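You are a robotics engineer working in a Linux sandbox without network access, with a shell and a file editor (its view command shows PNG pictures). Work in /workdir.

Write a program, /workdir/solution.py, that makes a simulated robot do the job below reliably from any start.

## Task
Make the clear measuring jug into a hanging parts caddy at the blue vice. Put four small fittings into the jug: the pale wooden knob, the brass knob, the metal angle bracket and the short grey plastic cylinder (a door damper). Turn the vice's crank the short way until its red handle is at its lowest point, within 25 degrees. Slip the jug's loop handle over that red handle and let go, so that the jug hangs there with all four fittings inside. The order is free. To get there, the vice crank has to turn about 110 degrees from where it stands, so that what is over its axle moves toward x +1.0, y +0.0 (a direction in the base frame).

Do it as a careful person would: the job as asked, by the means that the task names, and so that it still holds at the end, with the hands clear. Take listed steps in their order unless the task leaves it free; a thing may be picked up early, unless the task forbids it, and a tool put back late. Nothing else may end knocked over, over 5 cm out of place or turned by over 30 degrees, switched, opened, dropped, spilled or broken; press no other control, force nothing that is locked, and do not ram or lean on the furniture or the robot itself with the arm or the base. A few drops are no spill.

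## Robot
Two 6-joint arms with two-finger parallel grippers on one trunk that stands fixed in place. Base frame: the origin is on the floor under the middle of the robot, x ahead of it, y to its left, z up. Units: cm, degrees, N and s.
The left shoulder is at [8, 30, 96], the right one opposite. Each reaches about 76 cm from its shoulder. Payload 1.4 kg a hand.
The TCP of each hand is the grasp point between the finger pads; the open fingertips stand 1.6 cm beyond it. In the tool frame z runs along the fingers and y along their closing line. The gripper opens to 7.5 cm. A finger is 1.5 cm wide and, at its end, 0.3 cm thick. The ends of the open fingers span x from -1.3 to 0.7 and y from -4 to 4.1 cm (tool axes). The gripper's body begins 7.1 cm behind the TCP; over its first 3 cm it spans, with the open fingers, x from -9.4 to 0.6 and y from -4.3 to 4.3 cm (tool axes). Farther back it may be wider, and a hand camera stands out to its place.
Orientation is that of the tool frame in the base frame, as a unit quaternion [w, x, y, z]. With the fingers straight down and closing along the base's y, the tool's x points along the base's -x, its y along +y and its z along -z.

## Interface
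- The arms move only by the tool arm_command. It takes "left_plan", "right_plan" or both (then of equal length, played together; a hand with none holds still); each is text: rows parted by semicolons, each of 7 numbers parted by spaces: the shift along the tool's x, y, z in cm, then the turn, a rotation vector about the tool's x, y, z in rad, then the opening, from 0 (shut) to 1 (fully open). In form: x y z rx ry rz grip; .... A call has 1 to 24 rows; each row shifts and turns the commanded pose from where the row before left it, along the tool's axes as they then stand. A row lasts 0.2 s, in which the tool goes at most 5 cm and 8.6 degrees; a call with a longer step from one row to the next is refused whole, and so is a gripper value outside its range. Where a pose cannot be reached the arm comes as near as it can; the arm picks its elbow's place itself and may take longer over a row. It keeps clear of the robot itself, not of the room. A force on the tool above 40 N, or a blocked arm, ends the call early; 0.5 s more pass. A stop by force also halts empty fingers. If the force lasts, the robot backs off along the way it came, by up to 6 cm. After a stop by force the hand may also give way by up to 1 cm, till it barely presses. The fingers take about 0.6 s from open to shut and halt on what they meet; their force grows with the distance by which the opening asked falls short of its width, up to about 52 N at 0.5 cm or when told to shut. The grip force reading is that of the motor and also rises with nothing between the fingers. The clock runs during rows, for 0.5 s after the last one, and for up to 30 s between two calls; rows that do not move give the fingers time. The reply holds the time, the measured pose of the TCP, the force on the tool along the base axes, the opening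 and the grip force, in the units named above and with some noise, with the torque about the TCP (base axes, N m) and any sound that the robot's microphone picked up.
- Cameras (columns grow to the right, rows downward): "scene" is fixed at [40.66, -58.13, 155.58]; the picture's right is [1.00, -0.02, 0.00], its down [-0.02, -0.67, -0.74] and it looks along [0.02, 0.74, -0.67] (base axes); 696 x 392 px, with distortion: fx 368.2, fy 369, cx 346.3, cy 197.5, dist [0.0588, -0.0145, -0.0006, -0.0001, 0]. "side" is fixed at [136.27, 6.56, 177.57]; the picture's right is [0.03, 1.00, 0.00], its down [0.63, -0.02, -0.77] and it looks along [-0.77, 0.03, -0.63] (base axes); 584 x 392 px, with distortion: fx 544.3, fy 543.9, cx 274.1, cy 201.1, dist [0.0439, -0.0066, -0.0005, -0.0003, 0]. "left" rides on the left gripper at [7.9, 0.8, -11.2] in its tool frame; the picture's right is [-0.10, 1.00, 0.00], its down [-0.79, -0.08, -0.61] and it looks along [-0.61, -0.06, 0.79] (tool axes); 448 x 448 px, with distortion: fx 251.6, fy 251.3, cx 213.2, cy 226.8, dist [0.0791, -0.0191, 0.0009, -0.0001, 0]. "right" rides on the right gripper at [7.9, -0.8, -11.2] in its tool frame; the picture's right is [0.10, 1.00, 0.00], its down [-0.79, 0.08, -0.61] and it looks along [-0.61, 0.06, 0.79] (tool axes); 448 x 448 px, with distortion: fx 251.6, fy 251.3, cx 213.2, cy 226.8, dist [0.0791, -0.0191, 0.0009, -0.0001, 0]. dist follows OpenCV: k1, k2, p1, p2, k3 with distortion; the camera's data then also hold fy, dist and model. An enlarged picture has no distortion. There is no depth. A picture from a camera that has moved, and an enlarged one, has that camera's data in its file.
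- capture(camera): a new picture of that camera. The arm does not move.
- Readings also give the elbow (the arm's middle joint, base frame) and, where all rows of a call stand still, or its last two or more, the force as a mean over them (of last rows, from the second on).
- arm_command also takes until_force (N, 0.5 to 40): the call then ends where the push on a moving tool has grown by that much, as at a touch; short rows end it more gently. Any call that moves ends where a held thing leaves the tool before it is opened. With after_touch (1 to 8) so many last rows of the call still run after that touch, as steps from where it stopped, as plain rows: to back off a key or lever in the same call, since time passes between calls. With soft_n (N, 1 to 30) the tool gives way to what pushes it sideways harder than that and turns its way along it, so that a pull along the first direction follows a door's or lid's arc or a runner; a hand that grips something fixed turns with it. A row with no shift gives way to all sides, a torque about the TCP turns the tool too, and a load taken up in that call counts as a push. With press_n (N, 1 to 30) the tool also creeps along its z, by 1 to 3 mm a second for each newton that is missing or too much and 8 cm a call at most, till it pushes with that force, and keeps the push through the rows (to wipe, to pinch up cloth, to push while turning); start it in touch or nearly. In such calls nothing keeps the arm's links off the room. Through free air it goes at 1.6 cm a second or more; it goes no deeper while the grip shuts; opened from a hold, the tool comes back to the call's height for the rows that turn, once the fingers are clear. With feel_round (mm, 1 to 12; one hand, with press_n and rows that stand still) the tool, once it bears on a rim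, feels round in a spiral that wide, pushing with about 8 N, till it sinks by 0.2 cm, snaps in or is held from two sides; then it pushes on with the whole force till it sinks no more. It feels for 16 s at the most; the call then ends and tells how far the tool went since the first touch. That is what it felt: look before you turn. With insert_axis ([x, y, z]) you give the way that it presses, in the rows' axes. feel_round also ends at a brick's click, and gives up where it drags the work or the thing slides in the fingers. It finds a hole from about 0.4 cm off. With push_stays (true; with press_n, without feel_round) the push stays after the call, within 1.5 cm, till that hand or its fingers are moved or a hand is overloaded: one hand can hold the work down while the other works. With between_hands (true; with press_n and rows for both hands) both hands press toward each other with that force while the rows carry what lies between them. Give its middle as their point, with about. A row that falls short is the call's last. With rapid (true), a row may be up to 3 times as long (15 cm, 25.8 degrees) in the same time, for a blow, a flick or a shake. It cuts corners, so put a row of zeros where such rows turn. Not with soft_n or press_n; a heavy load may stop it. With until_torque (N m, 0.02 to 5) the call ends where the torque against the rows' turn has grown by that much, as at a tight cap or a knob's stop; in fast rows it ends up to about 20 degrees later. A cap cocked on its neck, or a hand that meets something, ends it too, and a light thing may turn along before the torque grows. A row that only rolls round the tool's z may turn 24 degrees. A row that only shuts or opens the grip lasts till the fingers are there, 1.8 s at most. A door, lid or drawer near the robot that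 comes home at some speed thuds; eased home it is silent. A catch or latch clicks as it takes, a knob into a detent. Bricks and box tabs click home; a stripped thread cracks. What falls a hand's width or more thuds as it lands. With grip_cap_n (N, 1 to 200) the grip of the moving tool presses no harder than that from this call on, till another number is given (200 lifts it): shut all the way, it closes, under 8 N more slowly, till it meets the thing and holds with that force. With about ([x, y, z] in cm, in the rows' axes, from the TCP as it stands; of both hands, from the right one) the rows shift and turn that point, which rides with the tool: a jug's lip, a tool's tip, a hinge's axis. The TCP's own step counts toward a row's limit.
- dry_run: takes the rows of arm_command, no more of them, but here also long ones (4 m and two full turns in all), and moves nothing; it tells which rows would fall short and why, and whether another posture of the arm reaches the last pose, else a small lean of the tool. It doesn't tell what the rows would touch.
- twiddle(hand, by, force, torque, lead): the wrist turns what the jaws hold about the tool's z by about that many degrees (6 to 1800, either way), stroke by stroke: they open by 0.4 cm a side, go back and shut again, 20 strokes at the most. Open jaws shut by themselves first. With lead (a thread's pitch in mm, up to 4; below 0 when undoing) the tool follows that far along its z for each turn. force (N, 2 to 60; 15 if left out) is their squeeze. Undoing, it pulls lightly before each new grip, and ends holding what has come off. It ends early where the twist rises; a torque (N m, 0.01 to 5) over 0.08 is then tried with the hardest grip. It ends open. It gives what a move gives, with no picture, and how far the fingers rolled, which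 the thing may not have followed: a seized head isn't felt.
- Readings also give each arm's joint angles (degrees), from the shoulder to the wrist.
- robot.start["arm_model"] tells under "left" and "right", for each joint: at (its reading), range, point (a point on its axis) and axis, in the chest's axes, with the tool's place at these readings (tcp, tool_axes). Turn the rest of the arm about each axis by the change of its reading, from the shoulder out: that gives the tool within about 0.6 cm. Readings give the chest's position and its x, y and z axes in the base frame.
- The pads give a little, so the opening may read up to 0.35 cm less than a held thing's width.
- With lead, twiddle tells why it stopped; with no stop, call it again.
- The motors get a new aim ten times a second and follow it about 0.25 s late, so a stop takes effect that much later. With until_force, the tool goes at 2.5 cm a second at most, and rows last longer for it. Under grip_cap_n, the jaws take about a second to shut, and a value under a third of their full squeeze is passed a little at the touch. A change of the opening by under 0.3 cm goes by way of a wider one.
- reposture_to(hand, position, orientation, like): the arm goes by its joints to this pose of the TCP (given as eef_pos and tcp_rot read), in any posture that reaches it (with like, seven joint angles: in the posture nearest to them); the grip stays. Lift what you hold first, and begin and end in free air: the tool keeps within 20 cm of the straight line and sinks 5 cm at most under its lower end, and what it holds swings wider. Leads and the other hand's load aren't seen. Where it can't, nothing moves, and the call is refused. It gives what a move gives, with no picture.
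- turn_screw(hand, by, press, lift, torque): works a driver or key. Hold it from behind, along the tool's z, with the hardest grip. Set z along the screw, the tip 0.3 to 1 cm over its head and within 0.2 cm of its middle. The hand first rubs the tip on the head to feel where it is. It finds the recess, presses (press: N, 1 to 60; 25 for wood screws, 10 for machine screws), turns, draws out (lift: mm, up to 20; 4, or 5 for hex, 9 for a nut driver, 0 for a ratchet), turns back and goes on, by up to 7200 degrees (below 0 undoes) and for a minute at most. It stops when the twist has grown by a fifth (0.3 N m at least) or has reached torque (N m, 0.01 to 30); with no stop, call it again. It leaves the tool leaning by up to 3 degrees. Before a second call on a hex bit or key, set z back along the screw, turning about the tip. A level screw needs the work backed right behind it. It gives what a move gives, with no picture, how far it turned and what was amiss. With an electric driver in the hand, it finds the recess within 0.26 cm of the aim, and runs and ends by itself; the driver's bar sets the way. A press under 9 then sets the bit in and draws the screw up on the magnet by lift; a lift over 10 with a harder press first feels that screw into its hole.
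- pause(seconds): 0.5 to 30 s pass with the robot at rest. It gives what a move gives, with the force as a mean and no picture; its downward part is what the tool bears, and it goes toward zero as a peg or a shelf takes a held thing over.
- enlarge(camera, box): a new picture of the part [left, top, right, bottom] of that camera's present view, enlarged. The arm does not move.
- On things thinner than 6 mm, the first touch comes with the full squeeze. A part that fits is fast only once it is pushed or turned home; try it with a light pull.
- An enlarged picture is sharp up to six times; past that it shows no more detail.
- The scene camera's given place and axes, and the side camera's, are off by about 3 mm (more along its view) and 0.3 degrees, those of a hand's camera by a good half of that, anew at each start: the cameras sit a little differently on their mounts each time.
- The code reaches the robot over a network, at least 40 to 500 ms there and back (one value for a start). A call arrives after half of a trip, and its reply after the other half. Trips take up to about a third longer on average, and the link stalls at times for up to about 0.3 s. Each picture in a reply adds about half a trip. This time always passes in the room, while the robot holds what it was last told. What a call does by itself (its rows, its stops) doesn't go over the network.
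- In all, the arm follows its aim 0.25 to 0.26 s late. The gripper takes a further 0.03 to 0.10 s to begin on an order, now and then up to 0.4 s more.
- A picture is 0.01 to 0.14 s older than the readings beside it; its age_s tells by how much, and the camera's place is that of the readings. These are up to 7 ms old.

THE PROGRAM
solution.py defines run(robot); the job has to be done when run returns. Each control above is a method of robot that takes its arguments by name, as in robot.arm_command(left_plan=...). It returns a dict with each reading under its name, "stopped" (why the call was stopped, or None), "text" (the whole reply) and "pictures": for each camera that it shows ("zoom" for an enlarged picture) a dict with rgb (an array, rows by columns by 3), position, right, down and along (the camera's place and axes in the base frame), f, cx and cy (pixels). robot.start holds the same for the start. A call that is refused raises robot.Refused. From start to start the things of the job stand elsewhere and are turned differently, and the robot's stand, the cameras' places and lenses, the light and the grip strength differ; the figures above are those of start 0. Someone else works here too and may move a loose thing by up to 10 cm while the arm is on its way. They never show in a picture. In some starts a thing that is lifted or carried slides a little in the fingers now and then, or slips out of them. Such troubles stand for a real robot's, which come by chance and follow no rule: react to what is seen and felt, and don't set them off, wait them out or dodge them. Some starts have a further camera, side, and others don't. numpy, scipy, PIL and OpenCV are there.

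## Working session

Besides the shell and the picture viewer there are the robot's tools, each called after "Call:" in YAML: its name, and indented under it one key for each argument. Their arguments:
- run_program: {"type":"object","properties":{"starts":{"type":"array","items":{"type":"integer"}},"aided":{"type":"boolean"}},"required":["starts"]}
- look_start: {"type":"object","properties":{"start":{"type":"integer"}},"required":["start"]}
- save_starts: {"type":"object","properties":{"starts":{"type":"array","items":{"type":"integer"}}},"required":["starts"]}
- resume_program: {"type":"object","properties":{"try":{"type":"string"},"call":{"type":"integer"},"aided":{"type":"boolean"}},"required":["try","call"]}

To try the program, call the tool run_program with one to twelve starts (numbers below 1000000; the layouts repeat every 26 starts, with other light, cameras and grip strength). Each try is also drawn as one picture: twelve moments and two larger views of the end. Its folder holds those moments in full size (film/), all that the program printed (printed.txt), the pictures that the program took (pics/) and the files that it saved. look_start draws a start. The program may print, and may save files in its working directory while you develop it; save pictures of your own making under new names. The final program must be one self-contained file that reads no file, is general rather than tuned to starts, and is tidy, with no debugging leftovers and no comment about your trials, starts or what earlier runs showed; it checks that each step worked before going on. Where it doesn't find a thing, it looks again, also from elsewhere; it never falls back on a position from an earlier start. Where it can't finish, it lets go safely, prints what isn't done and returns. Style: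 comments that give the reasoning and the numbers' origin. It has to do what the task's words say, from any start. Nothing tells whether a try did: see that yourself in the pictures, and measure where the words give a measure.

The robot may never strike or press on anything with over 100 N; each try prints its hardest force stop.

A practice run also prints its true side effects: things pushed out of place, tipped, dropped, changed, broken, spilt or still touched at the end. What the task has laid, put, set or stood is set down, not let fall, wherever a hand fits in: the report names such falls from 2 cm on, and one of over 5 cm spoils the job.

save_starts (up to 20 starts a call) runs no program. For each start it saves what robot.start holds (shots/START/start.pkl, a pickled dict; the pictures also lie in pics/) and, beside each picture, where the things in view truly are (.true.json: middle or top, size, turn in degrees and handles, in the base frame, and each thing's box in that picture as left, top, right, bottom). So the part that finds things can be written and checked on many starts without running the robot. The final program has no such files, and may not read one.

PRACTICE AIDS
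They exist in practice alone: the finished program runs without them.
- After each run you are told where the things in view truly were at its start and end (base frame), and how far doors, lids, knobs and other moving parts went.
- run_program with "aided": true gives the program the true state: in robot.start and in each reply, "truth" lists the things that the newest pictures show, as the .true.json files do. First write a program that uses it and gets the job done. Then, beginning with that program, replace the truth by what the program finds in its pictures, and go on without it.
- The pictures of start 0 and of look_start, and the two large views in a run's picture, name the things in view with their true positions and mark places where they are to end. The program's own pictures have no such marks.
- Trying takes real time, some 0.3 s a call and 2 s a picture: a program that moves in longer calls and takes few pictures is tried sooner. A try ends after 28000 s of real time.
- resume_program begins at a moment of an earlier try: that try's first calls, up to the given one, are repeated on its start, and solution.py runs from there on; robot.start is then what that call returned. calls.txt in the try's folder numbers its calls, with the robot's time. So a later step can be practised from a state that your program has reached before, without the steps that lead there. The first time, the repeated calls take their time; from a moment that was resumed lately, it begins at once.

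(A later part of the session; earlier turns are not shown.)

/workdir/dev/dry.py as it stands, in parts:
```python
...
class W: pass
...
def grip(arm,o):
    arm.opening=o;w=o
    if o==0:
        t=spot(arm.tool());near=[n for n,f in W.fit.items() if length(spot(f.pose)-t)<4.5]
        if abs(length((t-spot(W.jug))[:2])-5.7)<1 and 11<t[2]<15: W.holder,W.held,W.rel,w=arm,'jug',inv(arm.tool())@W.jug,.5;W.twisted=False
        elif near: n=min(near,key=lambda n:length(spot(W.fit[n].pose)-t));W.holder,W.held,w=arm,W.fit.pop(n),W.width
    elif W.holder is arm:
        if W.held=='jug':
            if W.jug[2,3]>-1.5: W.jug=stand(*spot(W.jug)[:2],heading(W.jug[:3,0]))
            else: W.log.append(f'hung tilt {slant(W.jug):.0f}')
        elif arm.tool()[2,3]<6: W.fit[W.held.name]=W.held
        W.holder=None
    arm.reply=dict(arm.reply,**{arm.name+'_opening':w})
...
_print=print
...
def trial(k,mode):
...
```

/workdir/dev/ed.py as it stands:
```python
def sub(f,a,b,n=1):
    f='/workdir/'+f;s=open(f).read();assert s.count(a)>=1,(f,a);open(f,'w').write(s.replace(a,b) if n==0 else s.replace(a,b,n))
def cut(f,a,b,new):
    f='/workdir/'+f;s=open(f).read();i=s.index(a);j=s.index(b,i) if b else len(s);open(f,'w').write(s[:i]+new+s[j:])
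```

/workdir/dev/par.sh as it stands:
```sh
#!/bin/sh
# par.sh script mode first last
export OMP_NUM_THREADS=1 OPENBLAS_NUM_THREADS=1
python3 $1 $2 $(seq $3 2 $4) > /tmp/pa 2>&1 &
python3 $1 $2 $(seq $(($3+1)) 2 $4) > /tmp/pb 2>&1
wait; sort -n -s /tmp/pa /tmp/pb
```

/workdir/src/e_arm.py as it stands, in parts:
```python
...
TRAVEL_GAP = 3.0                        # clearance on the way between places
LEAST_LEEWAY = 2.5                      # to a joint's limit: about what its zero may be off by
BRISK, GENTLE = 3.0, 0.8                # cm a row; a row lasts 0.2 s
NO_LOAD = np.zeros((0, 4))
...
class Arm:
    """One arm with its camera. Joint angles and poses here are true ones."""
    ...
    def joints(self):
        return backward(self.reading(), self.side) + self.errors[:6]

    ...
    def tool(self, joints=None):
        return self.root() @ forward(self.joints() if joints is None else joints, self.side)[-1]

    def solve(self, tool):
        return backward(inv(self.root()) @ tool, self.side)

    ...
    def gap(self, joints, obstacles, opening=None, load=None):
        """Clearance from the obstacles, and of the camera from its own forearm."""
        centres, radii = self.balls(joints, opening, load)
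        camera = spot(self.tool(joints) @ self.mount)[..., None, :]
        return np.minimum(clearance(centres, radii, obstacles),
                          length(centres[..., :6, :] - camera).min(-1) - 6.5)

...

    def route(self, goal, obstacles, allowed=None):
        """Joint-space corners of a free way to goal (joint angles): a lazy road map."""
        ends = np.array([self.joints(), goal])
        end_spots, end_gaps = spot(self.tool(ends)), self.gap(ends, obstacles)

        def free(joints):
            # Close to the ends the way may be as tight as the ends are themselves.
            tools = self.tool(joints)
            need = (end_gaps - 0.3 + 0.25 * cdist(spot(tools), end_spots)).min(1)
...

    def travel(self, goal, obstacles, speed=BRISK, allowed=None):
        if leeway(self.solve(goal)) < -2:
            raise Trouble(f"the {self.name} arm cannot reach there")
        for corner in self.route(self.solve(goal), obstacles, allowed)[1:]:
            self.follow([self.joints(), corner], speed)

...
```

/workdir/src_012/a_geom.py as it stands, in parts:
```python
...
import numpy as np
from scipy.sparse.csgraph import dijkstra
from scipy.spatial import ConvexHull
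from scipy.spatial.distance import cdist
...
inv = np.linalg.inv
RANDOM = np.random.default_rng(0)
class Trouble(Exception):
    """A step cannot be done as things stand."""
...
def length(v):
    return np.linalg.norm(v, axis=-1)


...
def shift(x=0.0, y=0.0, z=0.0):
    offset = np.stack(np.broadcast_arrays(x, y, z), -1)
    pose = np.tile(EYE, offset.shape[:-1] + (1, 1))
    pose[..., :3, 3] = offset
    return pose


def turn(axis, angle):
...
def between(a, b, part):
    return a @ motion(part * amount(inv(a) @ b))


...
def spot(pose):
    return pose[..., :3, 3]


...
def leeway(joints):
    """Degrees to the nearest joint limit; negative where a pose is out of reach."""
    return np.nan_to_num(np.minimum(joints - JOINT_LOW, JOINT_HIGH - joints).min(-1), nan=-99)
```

```bash
sort -n -s /tmp/pa /tmp/pb; pgrep -fa dry.py
```

```text
0 FAIL 133 98s Trouble: the left arm has no free way | Trouble: the fingers do not hold the bracket | Trouble: the fingers do not hold the bracket | Trouble: the fingers do not hold the bracket | Trouble: the fingers do not hold the bracket | Trouble: the fingers do not hold the bracket | Trouble: the fingers do not hold the bracket | Trouble: the fingers do not hold the bracket | Trouble: the fingers do not hold the bracket | Trouble: the fingers do not hold the bracket | l133/40>[-8. 38.] | l-137/30 | hung tilt 50
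1 FAIL 132 473s Trouble: the left arm has no free way | Trouble: the left arm has no free way | Trouble: the left arm has no free way | Trouble: the left arm has no free way | Trouble: the left arm has no free way | Trouble: the left arm has no free way | Trouble: the left arm has no free way | Trouble: the fingers do not hold the bracket | Trouble: the fingers do not hold the bracket | Trouble: the fingers do not hold the bracket | l-130/50 | hung tilt 50
2 FAIL 110 149s l-103/40 | Trouble: the left arm has no free way | l-133/40 | Trouble: the left arm has no free way | l103/40 | Trouble: the left arm has no free way | l-103/40 | Trouble: the left arm has no free way | l-133/40 | Trouble: the left arm has no free way
3 OK  89 24s l-152/40>[-9. 52.] | l-103/40 | hung tilt 50
4 FAIL 53 301s Trouble: the left arm has no free way | Trouble: the left arm has no free way | Trouble: the left arm has no free way
```

```bash
cd /workdir && cat > dev/dry_route.py <<'E'
exec(open('/workdir/dev/dry.py').read().split("if __name__")[0])
_r=Arm.route
def route(arm,goal,obs,allowed=None):
    t=time.time()
    try:
        r=_r(arm,goal,obs,allowed)
        if len(r)>2: _print('  route',len(r),'%.1fs'%(time.time()-t),spot(arm.tool(r)).round().tolist())
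        return r
    except Trouble:
        _print('FAILED %.0fs'%(time.time()-t),len(arm.load),arm.mass)
        for q in (arm.joints(),goal):
            _print('  ',q,spot(arm.tool(q)),sorted([(round(float(arm.gap(q,[o])),1),i) for i,o in enumerate(obs)])[:3],len(obs),arm.gap(q,[]),allowed and allowed(arm.tool(q[None])))
        raise SystemExit
Arm.route=route
for k in sys.argv[2:]:
    try: trial(int(k),sys.argv[1])
    except SystemExit: pass
E
timeout 500 dev/par.sh dev/dry_route.py - 0 3 >/dev/null; cat /tmp/pa /tmp/pb
```

```text
  route 3 0.3s [[-26.0, 37.0, 2.0], [-32.0, 39.0, 5.0], [-26.0, 51.0, 19.0]]
  route 3 0.1s [[-16.0, 4.0, 18.0], [-5.0, 1.0, 16.0], [4.0, -8.0, 11.0]]
  route 3 0.1s [[3.0, -8.0, 2.0], [-1.0, -8.0, 10.0], [-7.0, -4.0, 23.0]]
  route 3 0.2s [[-14.0, 26.0, 9.0], [-8.0, 40.0, 23.0], [-2.0, 45.0, 20.0]]
FAILED 47s 0 0.0
   [-10.24  34.18  44.1   69.98  83.56 -10.35] [-2.03 44.77 20.  ] [(4.8, 26), (5.0, 0), (5.0, 1)] 33 5.0 [ True]
   [ 35.88  42.54  53.11  72.59  73.71 -53.43] [-12.49   8.5    8.64] [(2.3, 2), (2.5, 3), (4.3, 28)] 33 5.0 [ True]
  route 3 0.0s [[2.0, -8.0, 3.0], [-5.0, -7.0, 10.0], [-12.0, -5.0, 17.0]]
  route 4 0.3s [[-13.0, 27.0, 8.0], [-9.0, 32.0, 22.0], [-2.0, 41.0, 21.0], [-3.0, 42.0, 20.0]]
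  route 4 0.3s [[-3.0, 42.0, 20.0], [-6.0, 26.0, 23.0], [-14.0, 14.0, 15.0], [-13.0, 10.0, 9.0]]
  route 4 0.5s [[-13.0, 10.0, 9.0], [-12.0, 17.0, 14.0], [-4.0, 33.0, 22.0], [-5.0, 41.0, 20.0]]
  route 3 0.5s [[-5.0, 41.0, 20.0], [-6.0, 27.0, 23.0], [-5.0, 28.0, 9.0]]
  route 3 0.3s [[-5.0, 28.0, 9.0], [-5.0, 34.0, 33.0], [-4.0, 41.0, 20.0]]
  route 3 0.1s [[-4.0, 41.0, 20.0], [-6.0, 29.0, 25.0], [-15.0, 18.0, 9.0]]
  route 4 0.3s [[-15.0, 18.0, 9.0], [-14.0, 21.0, 13.0], [-4.0, 31.0, 24.0], [-4.0, 42.0, 20.0]]
  route 3 0.0s [[-18.0, 28.0, 18.0], [-7.0, 37.0, 20.0], [-2.0, 42.0, 20.0]]
  route 5 0.8s [[-1.0, 36.0, 15.0], [-3.0, 27.0, 27.0], [-9.0, -4.0, 38.0], [-13.0, -27.0, 3.0], [-7.0, -19.0, -6.0]]
  route 5 0.4s [[-12.0, -9.0, -4.0], [-12.0, -12.0, 26.0], [-4.0, 13.0, 20.0], [-7.0, 36.0, 20.0], [-31.0, 46.0, 19.0]]
2 OK  79 12s l-103/40 | hung tilt 50
  route 3 0.1s [[-16.0, 4.0, 18.0], [-3.0, 1.0, 17.0], [5.0, -8.0, 11.0]]
  route 4 0.2s [[-21.0, 12.0, 20.0], [-16.0, 18.0, 16.0], [-8.0, 29.0, 15.0], [-0.0, 29.0, 9.0]]
  route 3 0.1s [[-0.0, 29.0, 9.0], [-1.0, 41.0, 24.0], [-5.0, 49.0, 20.0]]
FAILED 65s 0 0.0
   [-20.62  37.09  43.03  60.36  79.42  -9.77] [-4.7  48.65 20.  ] [(4.5, 24), (4.5, 26), (5.0, 0)] 33 5.0 [ True]
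   [ 30.11  42.1   54.75  64.72  84.79 -54.63] [-10.71   8.91   8.79] [(1.8, 2), (2.1, 3), (4.1, 28)] 33 5.0 [ True]
  route 4 0.0s [[-7.0, -7.0, 22.0], [4.0, -6.0, 14.0], [7.0, -5.0, 16.0], [4.0, -8.0, 11.0]]
  route 3 0.2s [[3.0, -8.0, 2.0], [0.0, -12.0, 12.0], [-4.0, -4.0, 17.0]]
  route 4 0.9s [[-13.0, 27.0, 9.0], [-9.0, 37.0, 20.0], [-5.0, 37.0, 23.0], [-1.0, 36.0, 20.0]]
  route 3 0.2s [[-1.0, 36.0, 20.0], [-10.0, 37.0, 22.0], [-12.0, 23.0, 8.0]]
  route 3 0.2s [[-12.0, 23.0, 8.0], [-7.0, 25.0, 23.0], [2.0, 36.0, 20.0]]
  route 3 0.1s [[2.0, 36.0, 20.0], [-9.0, 30.0, 20.0], [-15.0, 18.0, 9.0]]
  route 4 0.3s [[-15.0, 18.0, 9.0], [-16.0, 19.0, 13.0], [-4.0, 27.0, 22.0], [-1.0, 38.0, 20.0]]
  route 4 0.4s [[-1.0, 38.0, 20.0], [-2.0, 26.0, 21.0], [-12.0, 16.0, 19.0], [-11.0, 11.0, 9.0]]
  route 4 2.9s [[-11.0, 11.0, 9.0], [-15.0, 12.0, 18.0], [-2.0, 23.0, 23.0], [1.0, 36.0, 20.0]]
  route 3 0.0s [[-15.0, 15.0, 18.0], [-8.0, 24.0, 19.0], [2.0, 36.0, 20.0]]
  route 4 0.2s [[2.0, 42.0, 15.0], [-5.0, 44.0, 20.0], [-7.0, 41.0, 23.0], [-14.0, 39.0, 15.0]]
  route 5 4.9s [[-14.0, 34.0, 15.0], [-5.0, 27.0, 24.0], [-7.0, -3.0, 33.0], [-14.0, -21.0, -9.0], [-8.0, -17.0, -6.0]]
  route 4 0.2s [[-11.0, -9.0, -4.0], [-3.0, -1.0, 31.0], [-2.0, 36.0, 18.0], [-26.0, 51.0, 19.0]]
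3 OK  92 22s l-152/40>[-9. 37.] | l-103/40 | hung tilt 50
```

```bash
cd /workdir && python3 - <<'E'
exec(open('dev/ed.py').read())
cut('src/e_arm.py','    def route(self','    def travel(self','''    def detours(self, ends, count):
        """Random joint angles about the way between two postures."""
        line = np.array([between(*self.tool(ends), part) for part in np.linspace(0, 1, 11)])
        step, scatter = RANDOM.integers(-2, 13, count).clip(0, 10), RANDOM.uniform(0, 1, (count, 1))
        # Half of them scatter the joints, half the tool's place with its lean kept.
        bent = RANDOM.normal(np.linspace(*ends, 11)[step], scatter * [20, 30, 30, 25, 15, 15])
        *offset, yaw = (scatter * RANDOM.normal([-4, 0, 8, 0], [16, 16, 14, 30], (count, 4))).T
        at = shift(*spot(line[step]).T)
        joints = np.r_[bent, self.solve(at @ shift(*offset) @ turn(Z, yaw) @ inv(at) @ line[step])]
        return RANDOM.permutation(joints[leeway(joints) > 4])

    def route(self, goal, obstacles, allowed=None):
        """Joint-space corners of a free way to goal (joint angles), by trees grown from both ends."""
        ends = np.array([self.joints(), goal])
        end_spots, end_gaps = spot(self.tool(ends)), self.gap(ends, obstacles)

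        def free(joints):
            # Close to the ends the way may be as tight as the ends are themselves.
            tools = self.tool(joints)
            need = (end_gaps - 0.3 + 0.2 * cdist(spot(tools), end_spots)).min(1)
            fine = self.gap(joints, obstacles) >= need.clip(None, TRAVEL_GAP)
            return fine & allowed(tools) if allowed else fine

        def free_part(a, b):
            steps = np.linspace(a, b, int(np.abs(b - a).max() / 1.5) + 3)[1:]
            return np.argmin(np.r_[free(steps), False]) / len(steps)

        def grow(tree, target):
            """Add a branch toward target; returns it and whether it got there."""
            way = tree[length((np.array([way[-1] for way in tree]) - target) * JOINT_WEIGHTS).argmin()]
            part = free_part(way[-1], target)
            if part > 0:
                way = way + [way[-1] + (target - way[-1]) * (1 if part == 1 else 0.7 * part)]
                tree.append(way)
            return way, part == 1

        def shortened(way):
            for _ in range(3):
                for i in range(len(way) - 2, 0, -1):
                    before, after = way[i - 1], way[i + 1]
                    nearer = (before + after + 4 * way[i]) / 6
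                    if free_part(before, after) == 1:
                        del way[i]
                    elif free_part(before, nearer) == 1 and free_part(nearer, after) == 1:
                        way[i] = nearer
            return way

        if free_part(*ends) == 1:
            return ends
        targets, trees = self.detours(ends, 1500), [[[end]] for end in ends]
        for turn_number, target in enumerate(targets[free(targets)][:600]):
            first = turn_number % 2
            ways = {first: grow(trees[first], target)[0]}
            ways[1 - first], met = grow(trees[1 - first], ways[first][-1])
            if met:
                return shortened(ways[0] + ways[1][-2::-1])
        raise Trouble(f"the {self.name} arm has no free way")

''')
sub('src/e_arm.py','''BRISK, GENTLE =''','''JOINT_WEIGHTS = np.array([1, 1, 1, 0.6, 0.6, 0.4])      # how far a degree of each moves the hand
BRISK, GENTLE =''')
sub('src/a_geom.py','from scipy.sparse.csgraph import dijkstra\n','')
sub('dev/dry_route.py',"spot(arm.tool(r))","spot(arm.tool(np.array(r)))")
sub('dev/dry.py',"near=[n for n,f in W.fit.items() if length(spot(f.pose)-t)<4.5]","near=[n for n,f in W.fit.items() if length((spot(f.pose)-t)[:2])<4 and t[2]<6]")
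E
timeout 500 dev/par.sh dev/dry_route.py - 0 1 >/dev/null; cat /tmp/pa /tmp/pb; timeout 450 dev/par.sh dev/dry.py - 2 25
```

```text
  route 3 0.2s [[-26.0, 37.0, 2.0], [-30.0, 40.0, 9.0], [-26.0, 51.0, 19.0]]
  route 3 0.2s [[-5.0, -9.0, 20.0], [2.0, -7.0, 21.0], [4.0, -8.0, 11.0]]
  route 3 0.3s [[-14.0, 26.0, 9.0], [0.0, 33.0, 25.0], [-2.0, 45.0, 20.0]]
  route 4 0.5s [[-2.0, 45.0, 20.0], [-2.0, 26.0, 19.0], [-15.0, 13.0, 13.0], [-12.0, 8.0, 9.0]]
  route 3 0.4s [[-12.0, 8.0, 9.0], [-16.0, 17.0, 32.0], [-4.0, 44.0, 20.0]]
  route 3 0.3s [[-4.0, 44.0, 20.0], [-4.0, 31.0, 19.0], [-12.0, 22.0, 8.0]]
  route 4 0.4s [[-12.0, 22.0, 8.0], [-9.0, 24.0, 15.0], [-4.0, 34.0, 22.0], [-2.0, 44.0, 20.0]]
  route 3 0.3s [[-2.0, 44.0, 20.0], [-9.0, 34.0, 35.0], [-9.0, 18.0, 10.0]]
  route 4 0.3s [[-9.0, 18.0, 10.0], [-16.0, 10.0, 14.0], [-4.0, 47.0, 27.0], [-2.0, 46.0, 20.0]]
  route 3 0.2s [[-1.0, 51.0, 15.0], [-12.0, 55.0, 19.0], [-12.0, 42.0, 15.0]]
  route 6 4.4s [[-9.0, 34.0, 15.0], [-7.0, 27.0, 22.0], [-22.0, -6.0, 37.0], [-18.0, -16.0, 12.0], [-14.0, -17.0, -3.0], [-8.0, -17.0, -8.0]]
  route 3 0.4s [[-12.0, -9.0, -6.0], [-25.0, 10.0, 11.0], [-26.0, 51.0, 19.0]]
0 OK  88 26s l133/40>[-7. 39.] | l-137/30 | hung tilt 50
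  route 3 0.2s [[-16.0, 4.0, 18.0], [-7.0, 3.0, 18.0], [5.0, -8.0, 11.0]]
  route 3 0.3s [[2.0, -8.0, 3.0], [-7.0, -7.0, 17.0], [-12.0, -4.0, 20.0]]
  route 3 0.2s [[-25.0, 19.0, 21.0], [-13.0, 29.0, 20.0], [-0.0, 29.0, 9.0]]
  route 3 0.2s [[-0.0, 29.0, 9.0], [3.0, 37.0, 25.0], [-6.0, 48.0, 20.0]]
  route 3 0.4s [[-6.0, 48.0, 20.0], [-17.0, 23.0, 24.0], [-11.0, 9.0, 9.0]]
  route 4 0.4s [[-11.0, 9.0, 9.0], [-15.0, 5.0, 13.0], [-9.0, 36.0, 33.0], [-4.0, 51.0, 20.0]]
  route 3 0.3s [[-4.0, 51.0, 20.0], [-8.0, 56.0, 45.0], [-13.0, 22.0, 8.0]]
  route 3 0.3s [[-13.0, 22.0, 8.0], [-8.0, 33.0, 24.0], [-3.0, 49.0, 20.0]]
  route 3 0.2s [[-3.0, 49.0, 20.0], [-29.0, 45.0, 28.0], [-11.0, 16.0, 10.0]]
  route 4 0.3s [[-11.0, 16.0, 10.0], [-16.0, 14.0, 28.0], [-4.0, 31.0, 31.0], [-2.0, 48.0, 20.0]]
  route 3 0.1s [[-17.0, 28.0, 21.0], [-10.0, 37.0, 37.0], [-2.0, 49.0, 20.0]]
  route 7 4.4s [[2.0, 44.0, 15.0], [5.0, 33.0, 30.0], [5.0, 15.0, 31.0], [0.0, -0.0, 29.0], [-15.0, -20.0, 20.0], [-17.0, -21.0, 1.0], [-8.0, -19.0, -8.0]]
  route 4 0.6s [[-12.0, -11.0, -6.0], [-22.0, 6.0, 4.0], [-15.0, 26.0, 10.0], [-31.0, 46.0, 19.0]]
1 OK  80 20s l-130/50 | hung tilt 50
2 OK  80 17s l-103/40 | hung tilt 50
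3 OK  85 22s l-155/50>[-9. 53.] | l-103/40 | hung tilt 50
4 OK  80 18s l-73/40 | hung tilt 30
5 OK  77 19s l-100/50 | hung tilt 45
6 OK  90 23s l50/50>[-8. 36.] | l-47/30 | hung tilt 50
7 OK  92 23s l-152/40>[-7. 35.] | l-103/40 | hung tilt 50
8 OK  90 16s GAP -6.9 left [-31.  66.  19.] | JUGGAP -0.7 left [-31.  66.  19.] | GAP -6.9 left [-22.  25.  28.] | l-85/50>[-9. 34.] | r145/50 | GAP -5.2 left [-31.  66.  19.] | GAP -5.2 left [-9. 35. 15.] | hung tilt 30 | GAP -5.2 left [-31.  66.  19.]
9 OK  88 18s l133/40>[-6. 33.] | l-137/30 | hung tilt 50
10 OK  90 20s l-58/40>[-9. 32.] | l-103/40 | hung tilt 50
11 OK  92 18s JUGGAP -0.9 left [-31.  56.  19.] | l125/50>[-9. 49.] | l-130/50 | hung tilt 35
12 OK  89 14s l-73/40>[-9. 36.] | l-118/40 | hung tilt 50
13 OK  95 14s l85/50>[-8. 34.] | l-58/40 | hung tilt 35
14 OK  76 11s l-103/40 | hung tilt 50
15 OK  76 13s l-133/40 | hung tilt 35
16 OK  78 12s l140/70 | hung tilt 20
17 OK  79 14s l-100/50 | hung tilt 40
18 OK  87 15s l152/40>[-9. 39.] | l-137/30 | hung tilt 50
19 OK  79 14s l-100/50 | hung tilt 50
20 OK  76 14s l-118/40 | hung tilt 50
21 OK  93 19s l-52/60>[-9. 35.] | l-115/50 | hung tilt 40
22 OK  92 17s l-43/40>[-9. 34.] | l-103/40 | hung tilt 50
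23 OK  87 14s l155/50>[-9. 37.] | l-103/40 | hung tilt 50
24 OK  77 15s l-130/50 | hung tilt 45
25 OK  77 14s l-100/50 | hung tilt 45
```

```bash
cd /workdir && ls && wc -l src/*.py && cat mk.sh && cat src/f_job.py
```

```text
__pycache__
dev
mk.sh
mont.py
pics
runs
shots
solution.py
src
src_012
start0
summ.py
v
   166 src/a_geom.py
   266 src/b_shapes.py
   215 src/c_view.py
   118 src/d1_vice.py
   177 src/d2_things.py
   366 src/e_arm.py
   200 src/f_job.py
   499 src/g_steps.py
    74 src/z_log.py
  2081 total
#!/bin/sh
cd /workdir && cat src/[a-y]*.py src/z_log.py "$@" > solution.py && python3 -m py_compile solution.py
# ---------------------------------------------------------------- planning

TORSO = [box(-14, 14, -40, 40, 78, 91), box(-10, 5, -7, 7, 0, 170)]      # in the base frame
HOVER = 5.5                             # height over a grip from which the hand looks again
OFF_THE_PEG = shift(-2.2, 0, -2.5)      # where the hand comes from and goes to at the crank
RIM_OPENING = 3.6                       # leaves 1.6 cm of play on either side of the jug's wall
# The peg's centre in the jug's frame: midway between wall and handle while it
# slides in, and in the handle's corner once the jug hangs.
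PEG_SLOT, PEG_SEAT = np.array([7.25, 0, 10.3]), np.array([7.95, 0, 11.75])
HANG_Y = -5.0                           # where along the peg the handle is to rest
HANG_TILT = 50.0                        # at this the filled jug's weight is under the peg


def rim_grips():
    """Tool poses in the jug's frame that pinch its wall, clear of handle and spout."""
    around, flip, tilt = grid(np.r_[45:151:15, -150:-44:15], (90, -90), range(0, 71, 10))
    # As deep as the gripper's rails allow, which come down on the rim as the hand tilts.
    height = JUG_HEIGHT - np.interp(tilt, (50, 70), (1.7, 0.5))
    flare = math.degrees(math.atan2(JUG_RIM - JUG_FOOT, JUG_HEIGHT))
    # The triangle of finger that overlaps the wall is to touch it with its middle.
    ahead = np.interp(tilt, (0, 50, 70), (-1.2, 0.5, 1.0))
    return (turn(Z, around) @ shift(jug_radius(height) - JUG_WALL / 2, 0, height) @ turn(Y, flare)
            @ turn(Z, flip) @ shift(ahead) @ turn(Y, -tilt) @ DOWN)


def shallowness(grips):
    """A hand tilted by over 50 degrees has less of the jug's wall between its fingers."""
    return (130 - slant(grips)).clip(0) / 25


def comfort(free, gap, enough):
    """0 for poses with ample joint leeway and clearance, down to -inf for unusable ones."""
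    merit = np.minimum(free, 15) / 15 + np.minimum(gap, 2.5 * enough) / (2.5 * enough) - 2
    # Tight ones are a last resort.
    merit -= (6 - free).clip(0) / 2.5 + 4 * (1 - gap / enough).clip(0)
    return np.where((free > LEAST_LEEWAY) & (gap > enough / 2), merit, -np.inf)


class Workplace:
    """What is known to stand where, and the plans that follow from it."""

    def __init__(self, robot, arms, bench):
        self.robot, self.arms, self.bench = robot, arms, bench
        for arm in arms:
            arm.base = inv(bench)
        self.fixed = VICE + BOLTS + ROOM + [BENCH_TOP] + [
            Solid(carry(inv(bench), part)) for part in TORSO]
        self.crank = CRANK_START
        self.jug = None                 # its pose, once found
        self.fittings = {}              # those found on the bench, by name
        self.poor_grips = []            # those with which hanging the jug has failed

    def other(self, arm):
        return self.arms[1 - self.arms.index(arm)]

    def obstacles(self, arm=None, crank=True, jug=True, but=None):
        """What stands in an arm's way; with no arm given, the other one is taken to make room."""
        found = self.fixed + (self.other(arm).as_obstacles() if arm else [])
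        if crank:
            found += crank_solids(self.crank)
        if jug and self.jug is not None:
            found += jug_obstacles(self.jug)
        elif jug:
            # Until the jug is found it may stand anywhere beyond the vice.
            found.append(Solid(box(BENCH_FRONT - 2, BENCH_BACK, 25, BENCH_WALL, 0, JUG_HEIGHT)))
        return found + [solid for name, fitting in self.fittings.items() if name != but
                        for solid in fitting.solids]

    def crank_stroke(self, arm):
        """Merit and tool poses of the best stroke that pushes the peg round to the bottom.

        The shut fingers' straight edge pushes; the hand tips down as the peg
        sinks, so that the edge keeps facing roughly along the peg's path.
        """
        angles = np.linspace(self.crank, 180, 9)
        first, last, skew, y = grid(range(40, 91, 10), range(25, 66, 10), range(-50, 51, 10), (-7, -6))
        tilt = np.linspace(first, last, len(angles), axis=1)
        tools = (shift(*np.moveaxis(peg_spot(angles, y[:, None]), -1, 0)) @ turn(Y, -tilt) @ DOWN
                 @ turn(X, skew[:, None]) @ shift(-FINGER_EDGE - PEG_RADIUS, 0, 0.6))
        rest = self.obstacles(crank=False)
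        merit = comfort(*arm.assess(tools[:, [0, -1]] @ OFF_THE_PEG, rest, 0), 0.7)
        for k, angle in enumerate(angles):
            stage = arm.assess(tools[:, k:k + 1], rest + crank_solids(angle)[:-1], 0)
            merit = np.minimum(merit, comfort(*stage, 0.7))
        merit -= np.abs(180 - angles - tilt).max(1) / 40 + np.abs(skew) / 100
        return merit.max(), tools[merit.argmax()]

    def fitting_grip(self, arm, fitting):
        """The best pinch on a fitting: merit, tool pose, opening to come with, width to hold."""
        # The fingertips may go nearer to the bench than to anything else.
        obstacles = [o for o in self.obstacles(arm, but=fitting.name) if o is not BENCH_TOP]
        obstacles.append(Solid(BENCH_TOP.points - [0, 0, 0.8]))
        best = (-np.inf, None, None, None)
        for rank, (x, y, height, closing, width, most_lean) in enumerate(fitting.rest.grips):
            closing, flip, tilt, lean = grid(closing, (90, -90), range(-20, 46, 5),
                                             np.linspace(-most_lean, most_lean, 5))
            aims = turn(Z, closing + flip) @ turn(X, lean) @ turn(Y, -tilt) @ DOWN
            pad = spot(aims @ shift(-0.2, 0, FINGERTIP - 0.7))
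            tips = np.concatenate([finger_points(FINGER_RIM[3:5], width, s) for s in (1, -1)])
            lowest = carry(aims, tips)[..., Z].min(1)
            tools = fitting.pose @ shift(x - pad[:, X], y - pad[:, Y], height - lowest) @ aims
            stages = shift(z=np.array([0, 3, HOVER])) @ tools[:, None]
            for play in (2.0, 1.3) if width < 5 else (1.3,):
                merit = comfort(*arm.assess(stages, obstacles, width + play, NO_LOAD), 0.45)
                # A thin plate hardly shows in the opening, and a wide grip needs room in the jug.
                merit -= np.abs(lean) / 25 + np.abs(tilt - 15) / 60 + (2 - play)
                merit -= 0.4 * (width < 1) + width / 10 + 0.1 * rank
                if merit.max() > best[0]:
                    best = merit.max(), tools[merit.argmax()], width + play, width
        return best

    def way_in(self, arm, opening, load):
        """Tool poses over the jug and as deep in it as the hand goes, or None if out of reach."""
        middle, obstacles = spot(self.jug), self.obstacles(arm)
        low, high = np.array([(-4, -4, 9, 0, -35, -100, 0), (4, 4, 17, 75, 35, 100, 0.7)])
        trials = RANDOM.uniform(low, high, (20000, 7))
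        # Each round tries variations of the best trials of the one before.
        for _ in range(4):
            x, y, z, tilt, swing, roll, slope = trials.T
            outward = turn(Z, heading(middle - arm.shoulder()) + swing)
            deep = shift(middle[X] + x, middle[Y] + y, z) @ outward @ turn(Y, -tilt) @ DOWN @ turn(Z, roll)
            out = (outward @ turn(Y, -slope * tilt))[:, :3, Z]
            out *= ((JUG_HEIGHT + HOVER - z) / out[:, Z])[:, None]
            stages = shift(*np.moveaxis(out[:, None] * np.linspace(1, 0, 6)[:, None], -1, 0)) @ deep[:, None]
            held = carry(inv(self.jug) @ deep, load[:, :3])
            inside = (length(held[..., :2]).max(1) < JUG_FOOT - 0.8) & (held[..., Z].min(1) < JUG_HEIGHT - 0.5)
            usable = np.nonzero(inside & (leeway(arm.solve(stages[:, ::5])).min(1) > 5))[0][:250]
            if not len(usable):
                return None
            free, gap = arm.assess(stages[usable], obstacles, opening, load)
            merit = free.clip(None, 15) / 15 + 4 * gap.clip(None, 1.2) - z[usable] / 2
            best = trials[usable[np.argsort(-merit)[:10]]]
            varied = best + RANDOM.normal(0, (high - low) / 20, (80, *best.shape))
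            trials = np.r_[best, varied.reshape(-1, 7).clip(low, high)]
        return stages[usable[merit.argmax()], ::5] if gap[merit.argmax()] > 0.8 else None

    def hanging_poses(self, tilt, yaw):
        """Jug poses (... x 3): beside the peg's tip, slid on, and seated."""
        pegs = peg_spot(self.crank, np.array([PEG_TIP - 4.3, HANG_Y, HANG_Y]))
        return (shift(*pegs.T) @ turn(Z, yaw[..., None]) @ turn(Y, -tilt[..., None])
                @ shift(*-np.array([PEG_SLOT, PEG_SLOT, PEG_SEAT]).T))

    def ways_to_hang(self, arm, grips):
        """For each grip the merit and the jug poses of the best way to hang the jug with it."""
        tilt, yaw = grid(np.arange(HANG_TILT - 30, HANG_TILT + 6, 5), (-8, 0, 8))
        poses = self.hanging_poses(tilt, yaw)
        # A fourth stage is the open hand drawn out along the jug's axis.
        tools = np.concatenate([poses, poses[:, -1:] @ shift(z=HOVER)], 1) @ grips[:, None, None]
        free, gap = arm.assess(tools.reshape(-1, 4, 4, 4), self.obstacles(jug=False), RIM_OPENING, NO_LOAD)
        merit = comfort(free, gap, 1.0).reshape(len(grips), -1)
        merit -= np.abs(HANG_TILT - tilt) / 20 + ((HANG_TILT - tilt) / 35) ** 2 + np.abs(yaw) / 25
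        return merit.max(1), poses[merit.argmax(1)]

    def pinch_merits(self, arm, jugs, grips):
        """Merits (jug poses x grips) of taking or leaving the standing jug."""
        tools = shift(z=np.array([0, HOVER])) @ (jugs[:, None] @ grips)[:, :, None]
        free, gap = arm.assess(tools.reshape(-1, 2, 4, 4), self.obstacles(jug=False), RIM_OPENING, NO_LOAD)
        return comfort(free, gap, 1.2).reshape(len(jugs), -1) - shallowness(grips)

    def jug_places(self):
        """Random poses in which the jug would stand free on the bench."""
        x, y, yaw = RANDOM.uniform((BENCH_FRONT + 6.5, 30, 0), (8, 58, 360), (2000, 3)).T
        places, balls = stand(x, y, yaw), jug_balls()
        free = clearance(carry(places, balls[:, :3]), balls[:, 3], VICE + ROOM[1:]) > 1.5
        for fitting in self.fittings.values():
            # The hand still has to get at it.
            free &= length(spot(places) - spot(fitting.pose)) > 17
        return places[free][:500]

    def plan_jug(self, hang=True):
        """What to do next with the jug: arm, grip, and a place to stand it or None to hang it.

        Where the handle points the wrong way for any grip that could also hang
        the jug, it is first stood elsewhere. Each such move counts against a plan.
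        """
        grips = rim_grips()
        hanging = np.array([self.ways_to_hang(arm, grips)[0] for arm in self.arms])
        # The tilted jug twists in a shallow grip, and the more the farther that is from the handle.
        hanging -= 2 * shallowness(grips) + (np.abs(heading(spot(grips))) - 90).clip(0) / 150
        for poor in self.poor_grips:
            hanging -= 1.5 * (length(spot(grips) - spot(poor)) < 2)
        take = np.array([self.pinch_merits(arm, self.jug[None], grips)[0] for arm in self.arms])
        direct = take + hanging if hang else np.full(take.shape, -np.inf)
        total, places = direct, self.jug_places()
        if direct.max() < -1.2 and len(places):
            leave = np.array([self.pinch_merits(arm, places, grips) for arm in self.arms])
            reach = np.min([length(spot(places) - arm.shoulder()) for arm in self.arms], axis=0)
            onward = hanging
            for _ in range(3):
                worth = (leave + onward[:, None]).max((0, 2)) - 1.0 - (reach - 45).clip(0) / 15
                by_place = leave + worth[:, None]
                onward = np.maximum(hanging, by_place.max(1))
            total = np.maximum(direct, take + by_place.max(1))
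        if not np.isfinite(total.max()):
            raise Trouble("no hand can take the jug")
        a, g = np.unravel_index(total.argmax(), total.shape)
        place = None if total[a, g] == direct[a, g] else places[by_place[a, :, g].argmax()]
        return self.arms[a], grips[g], place
```

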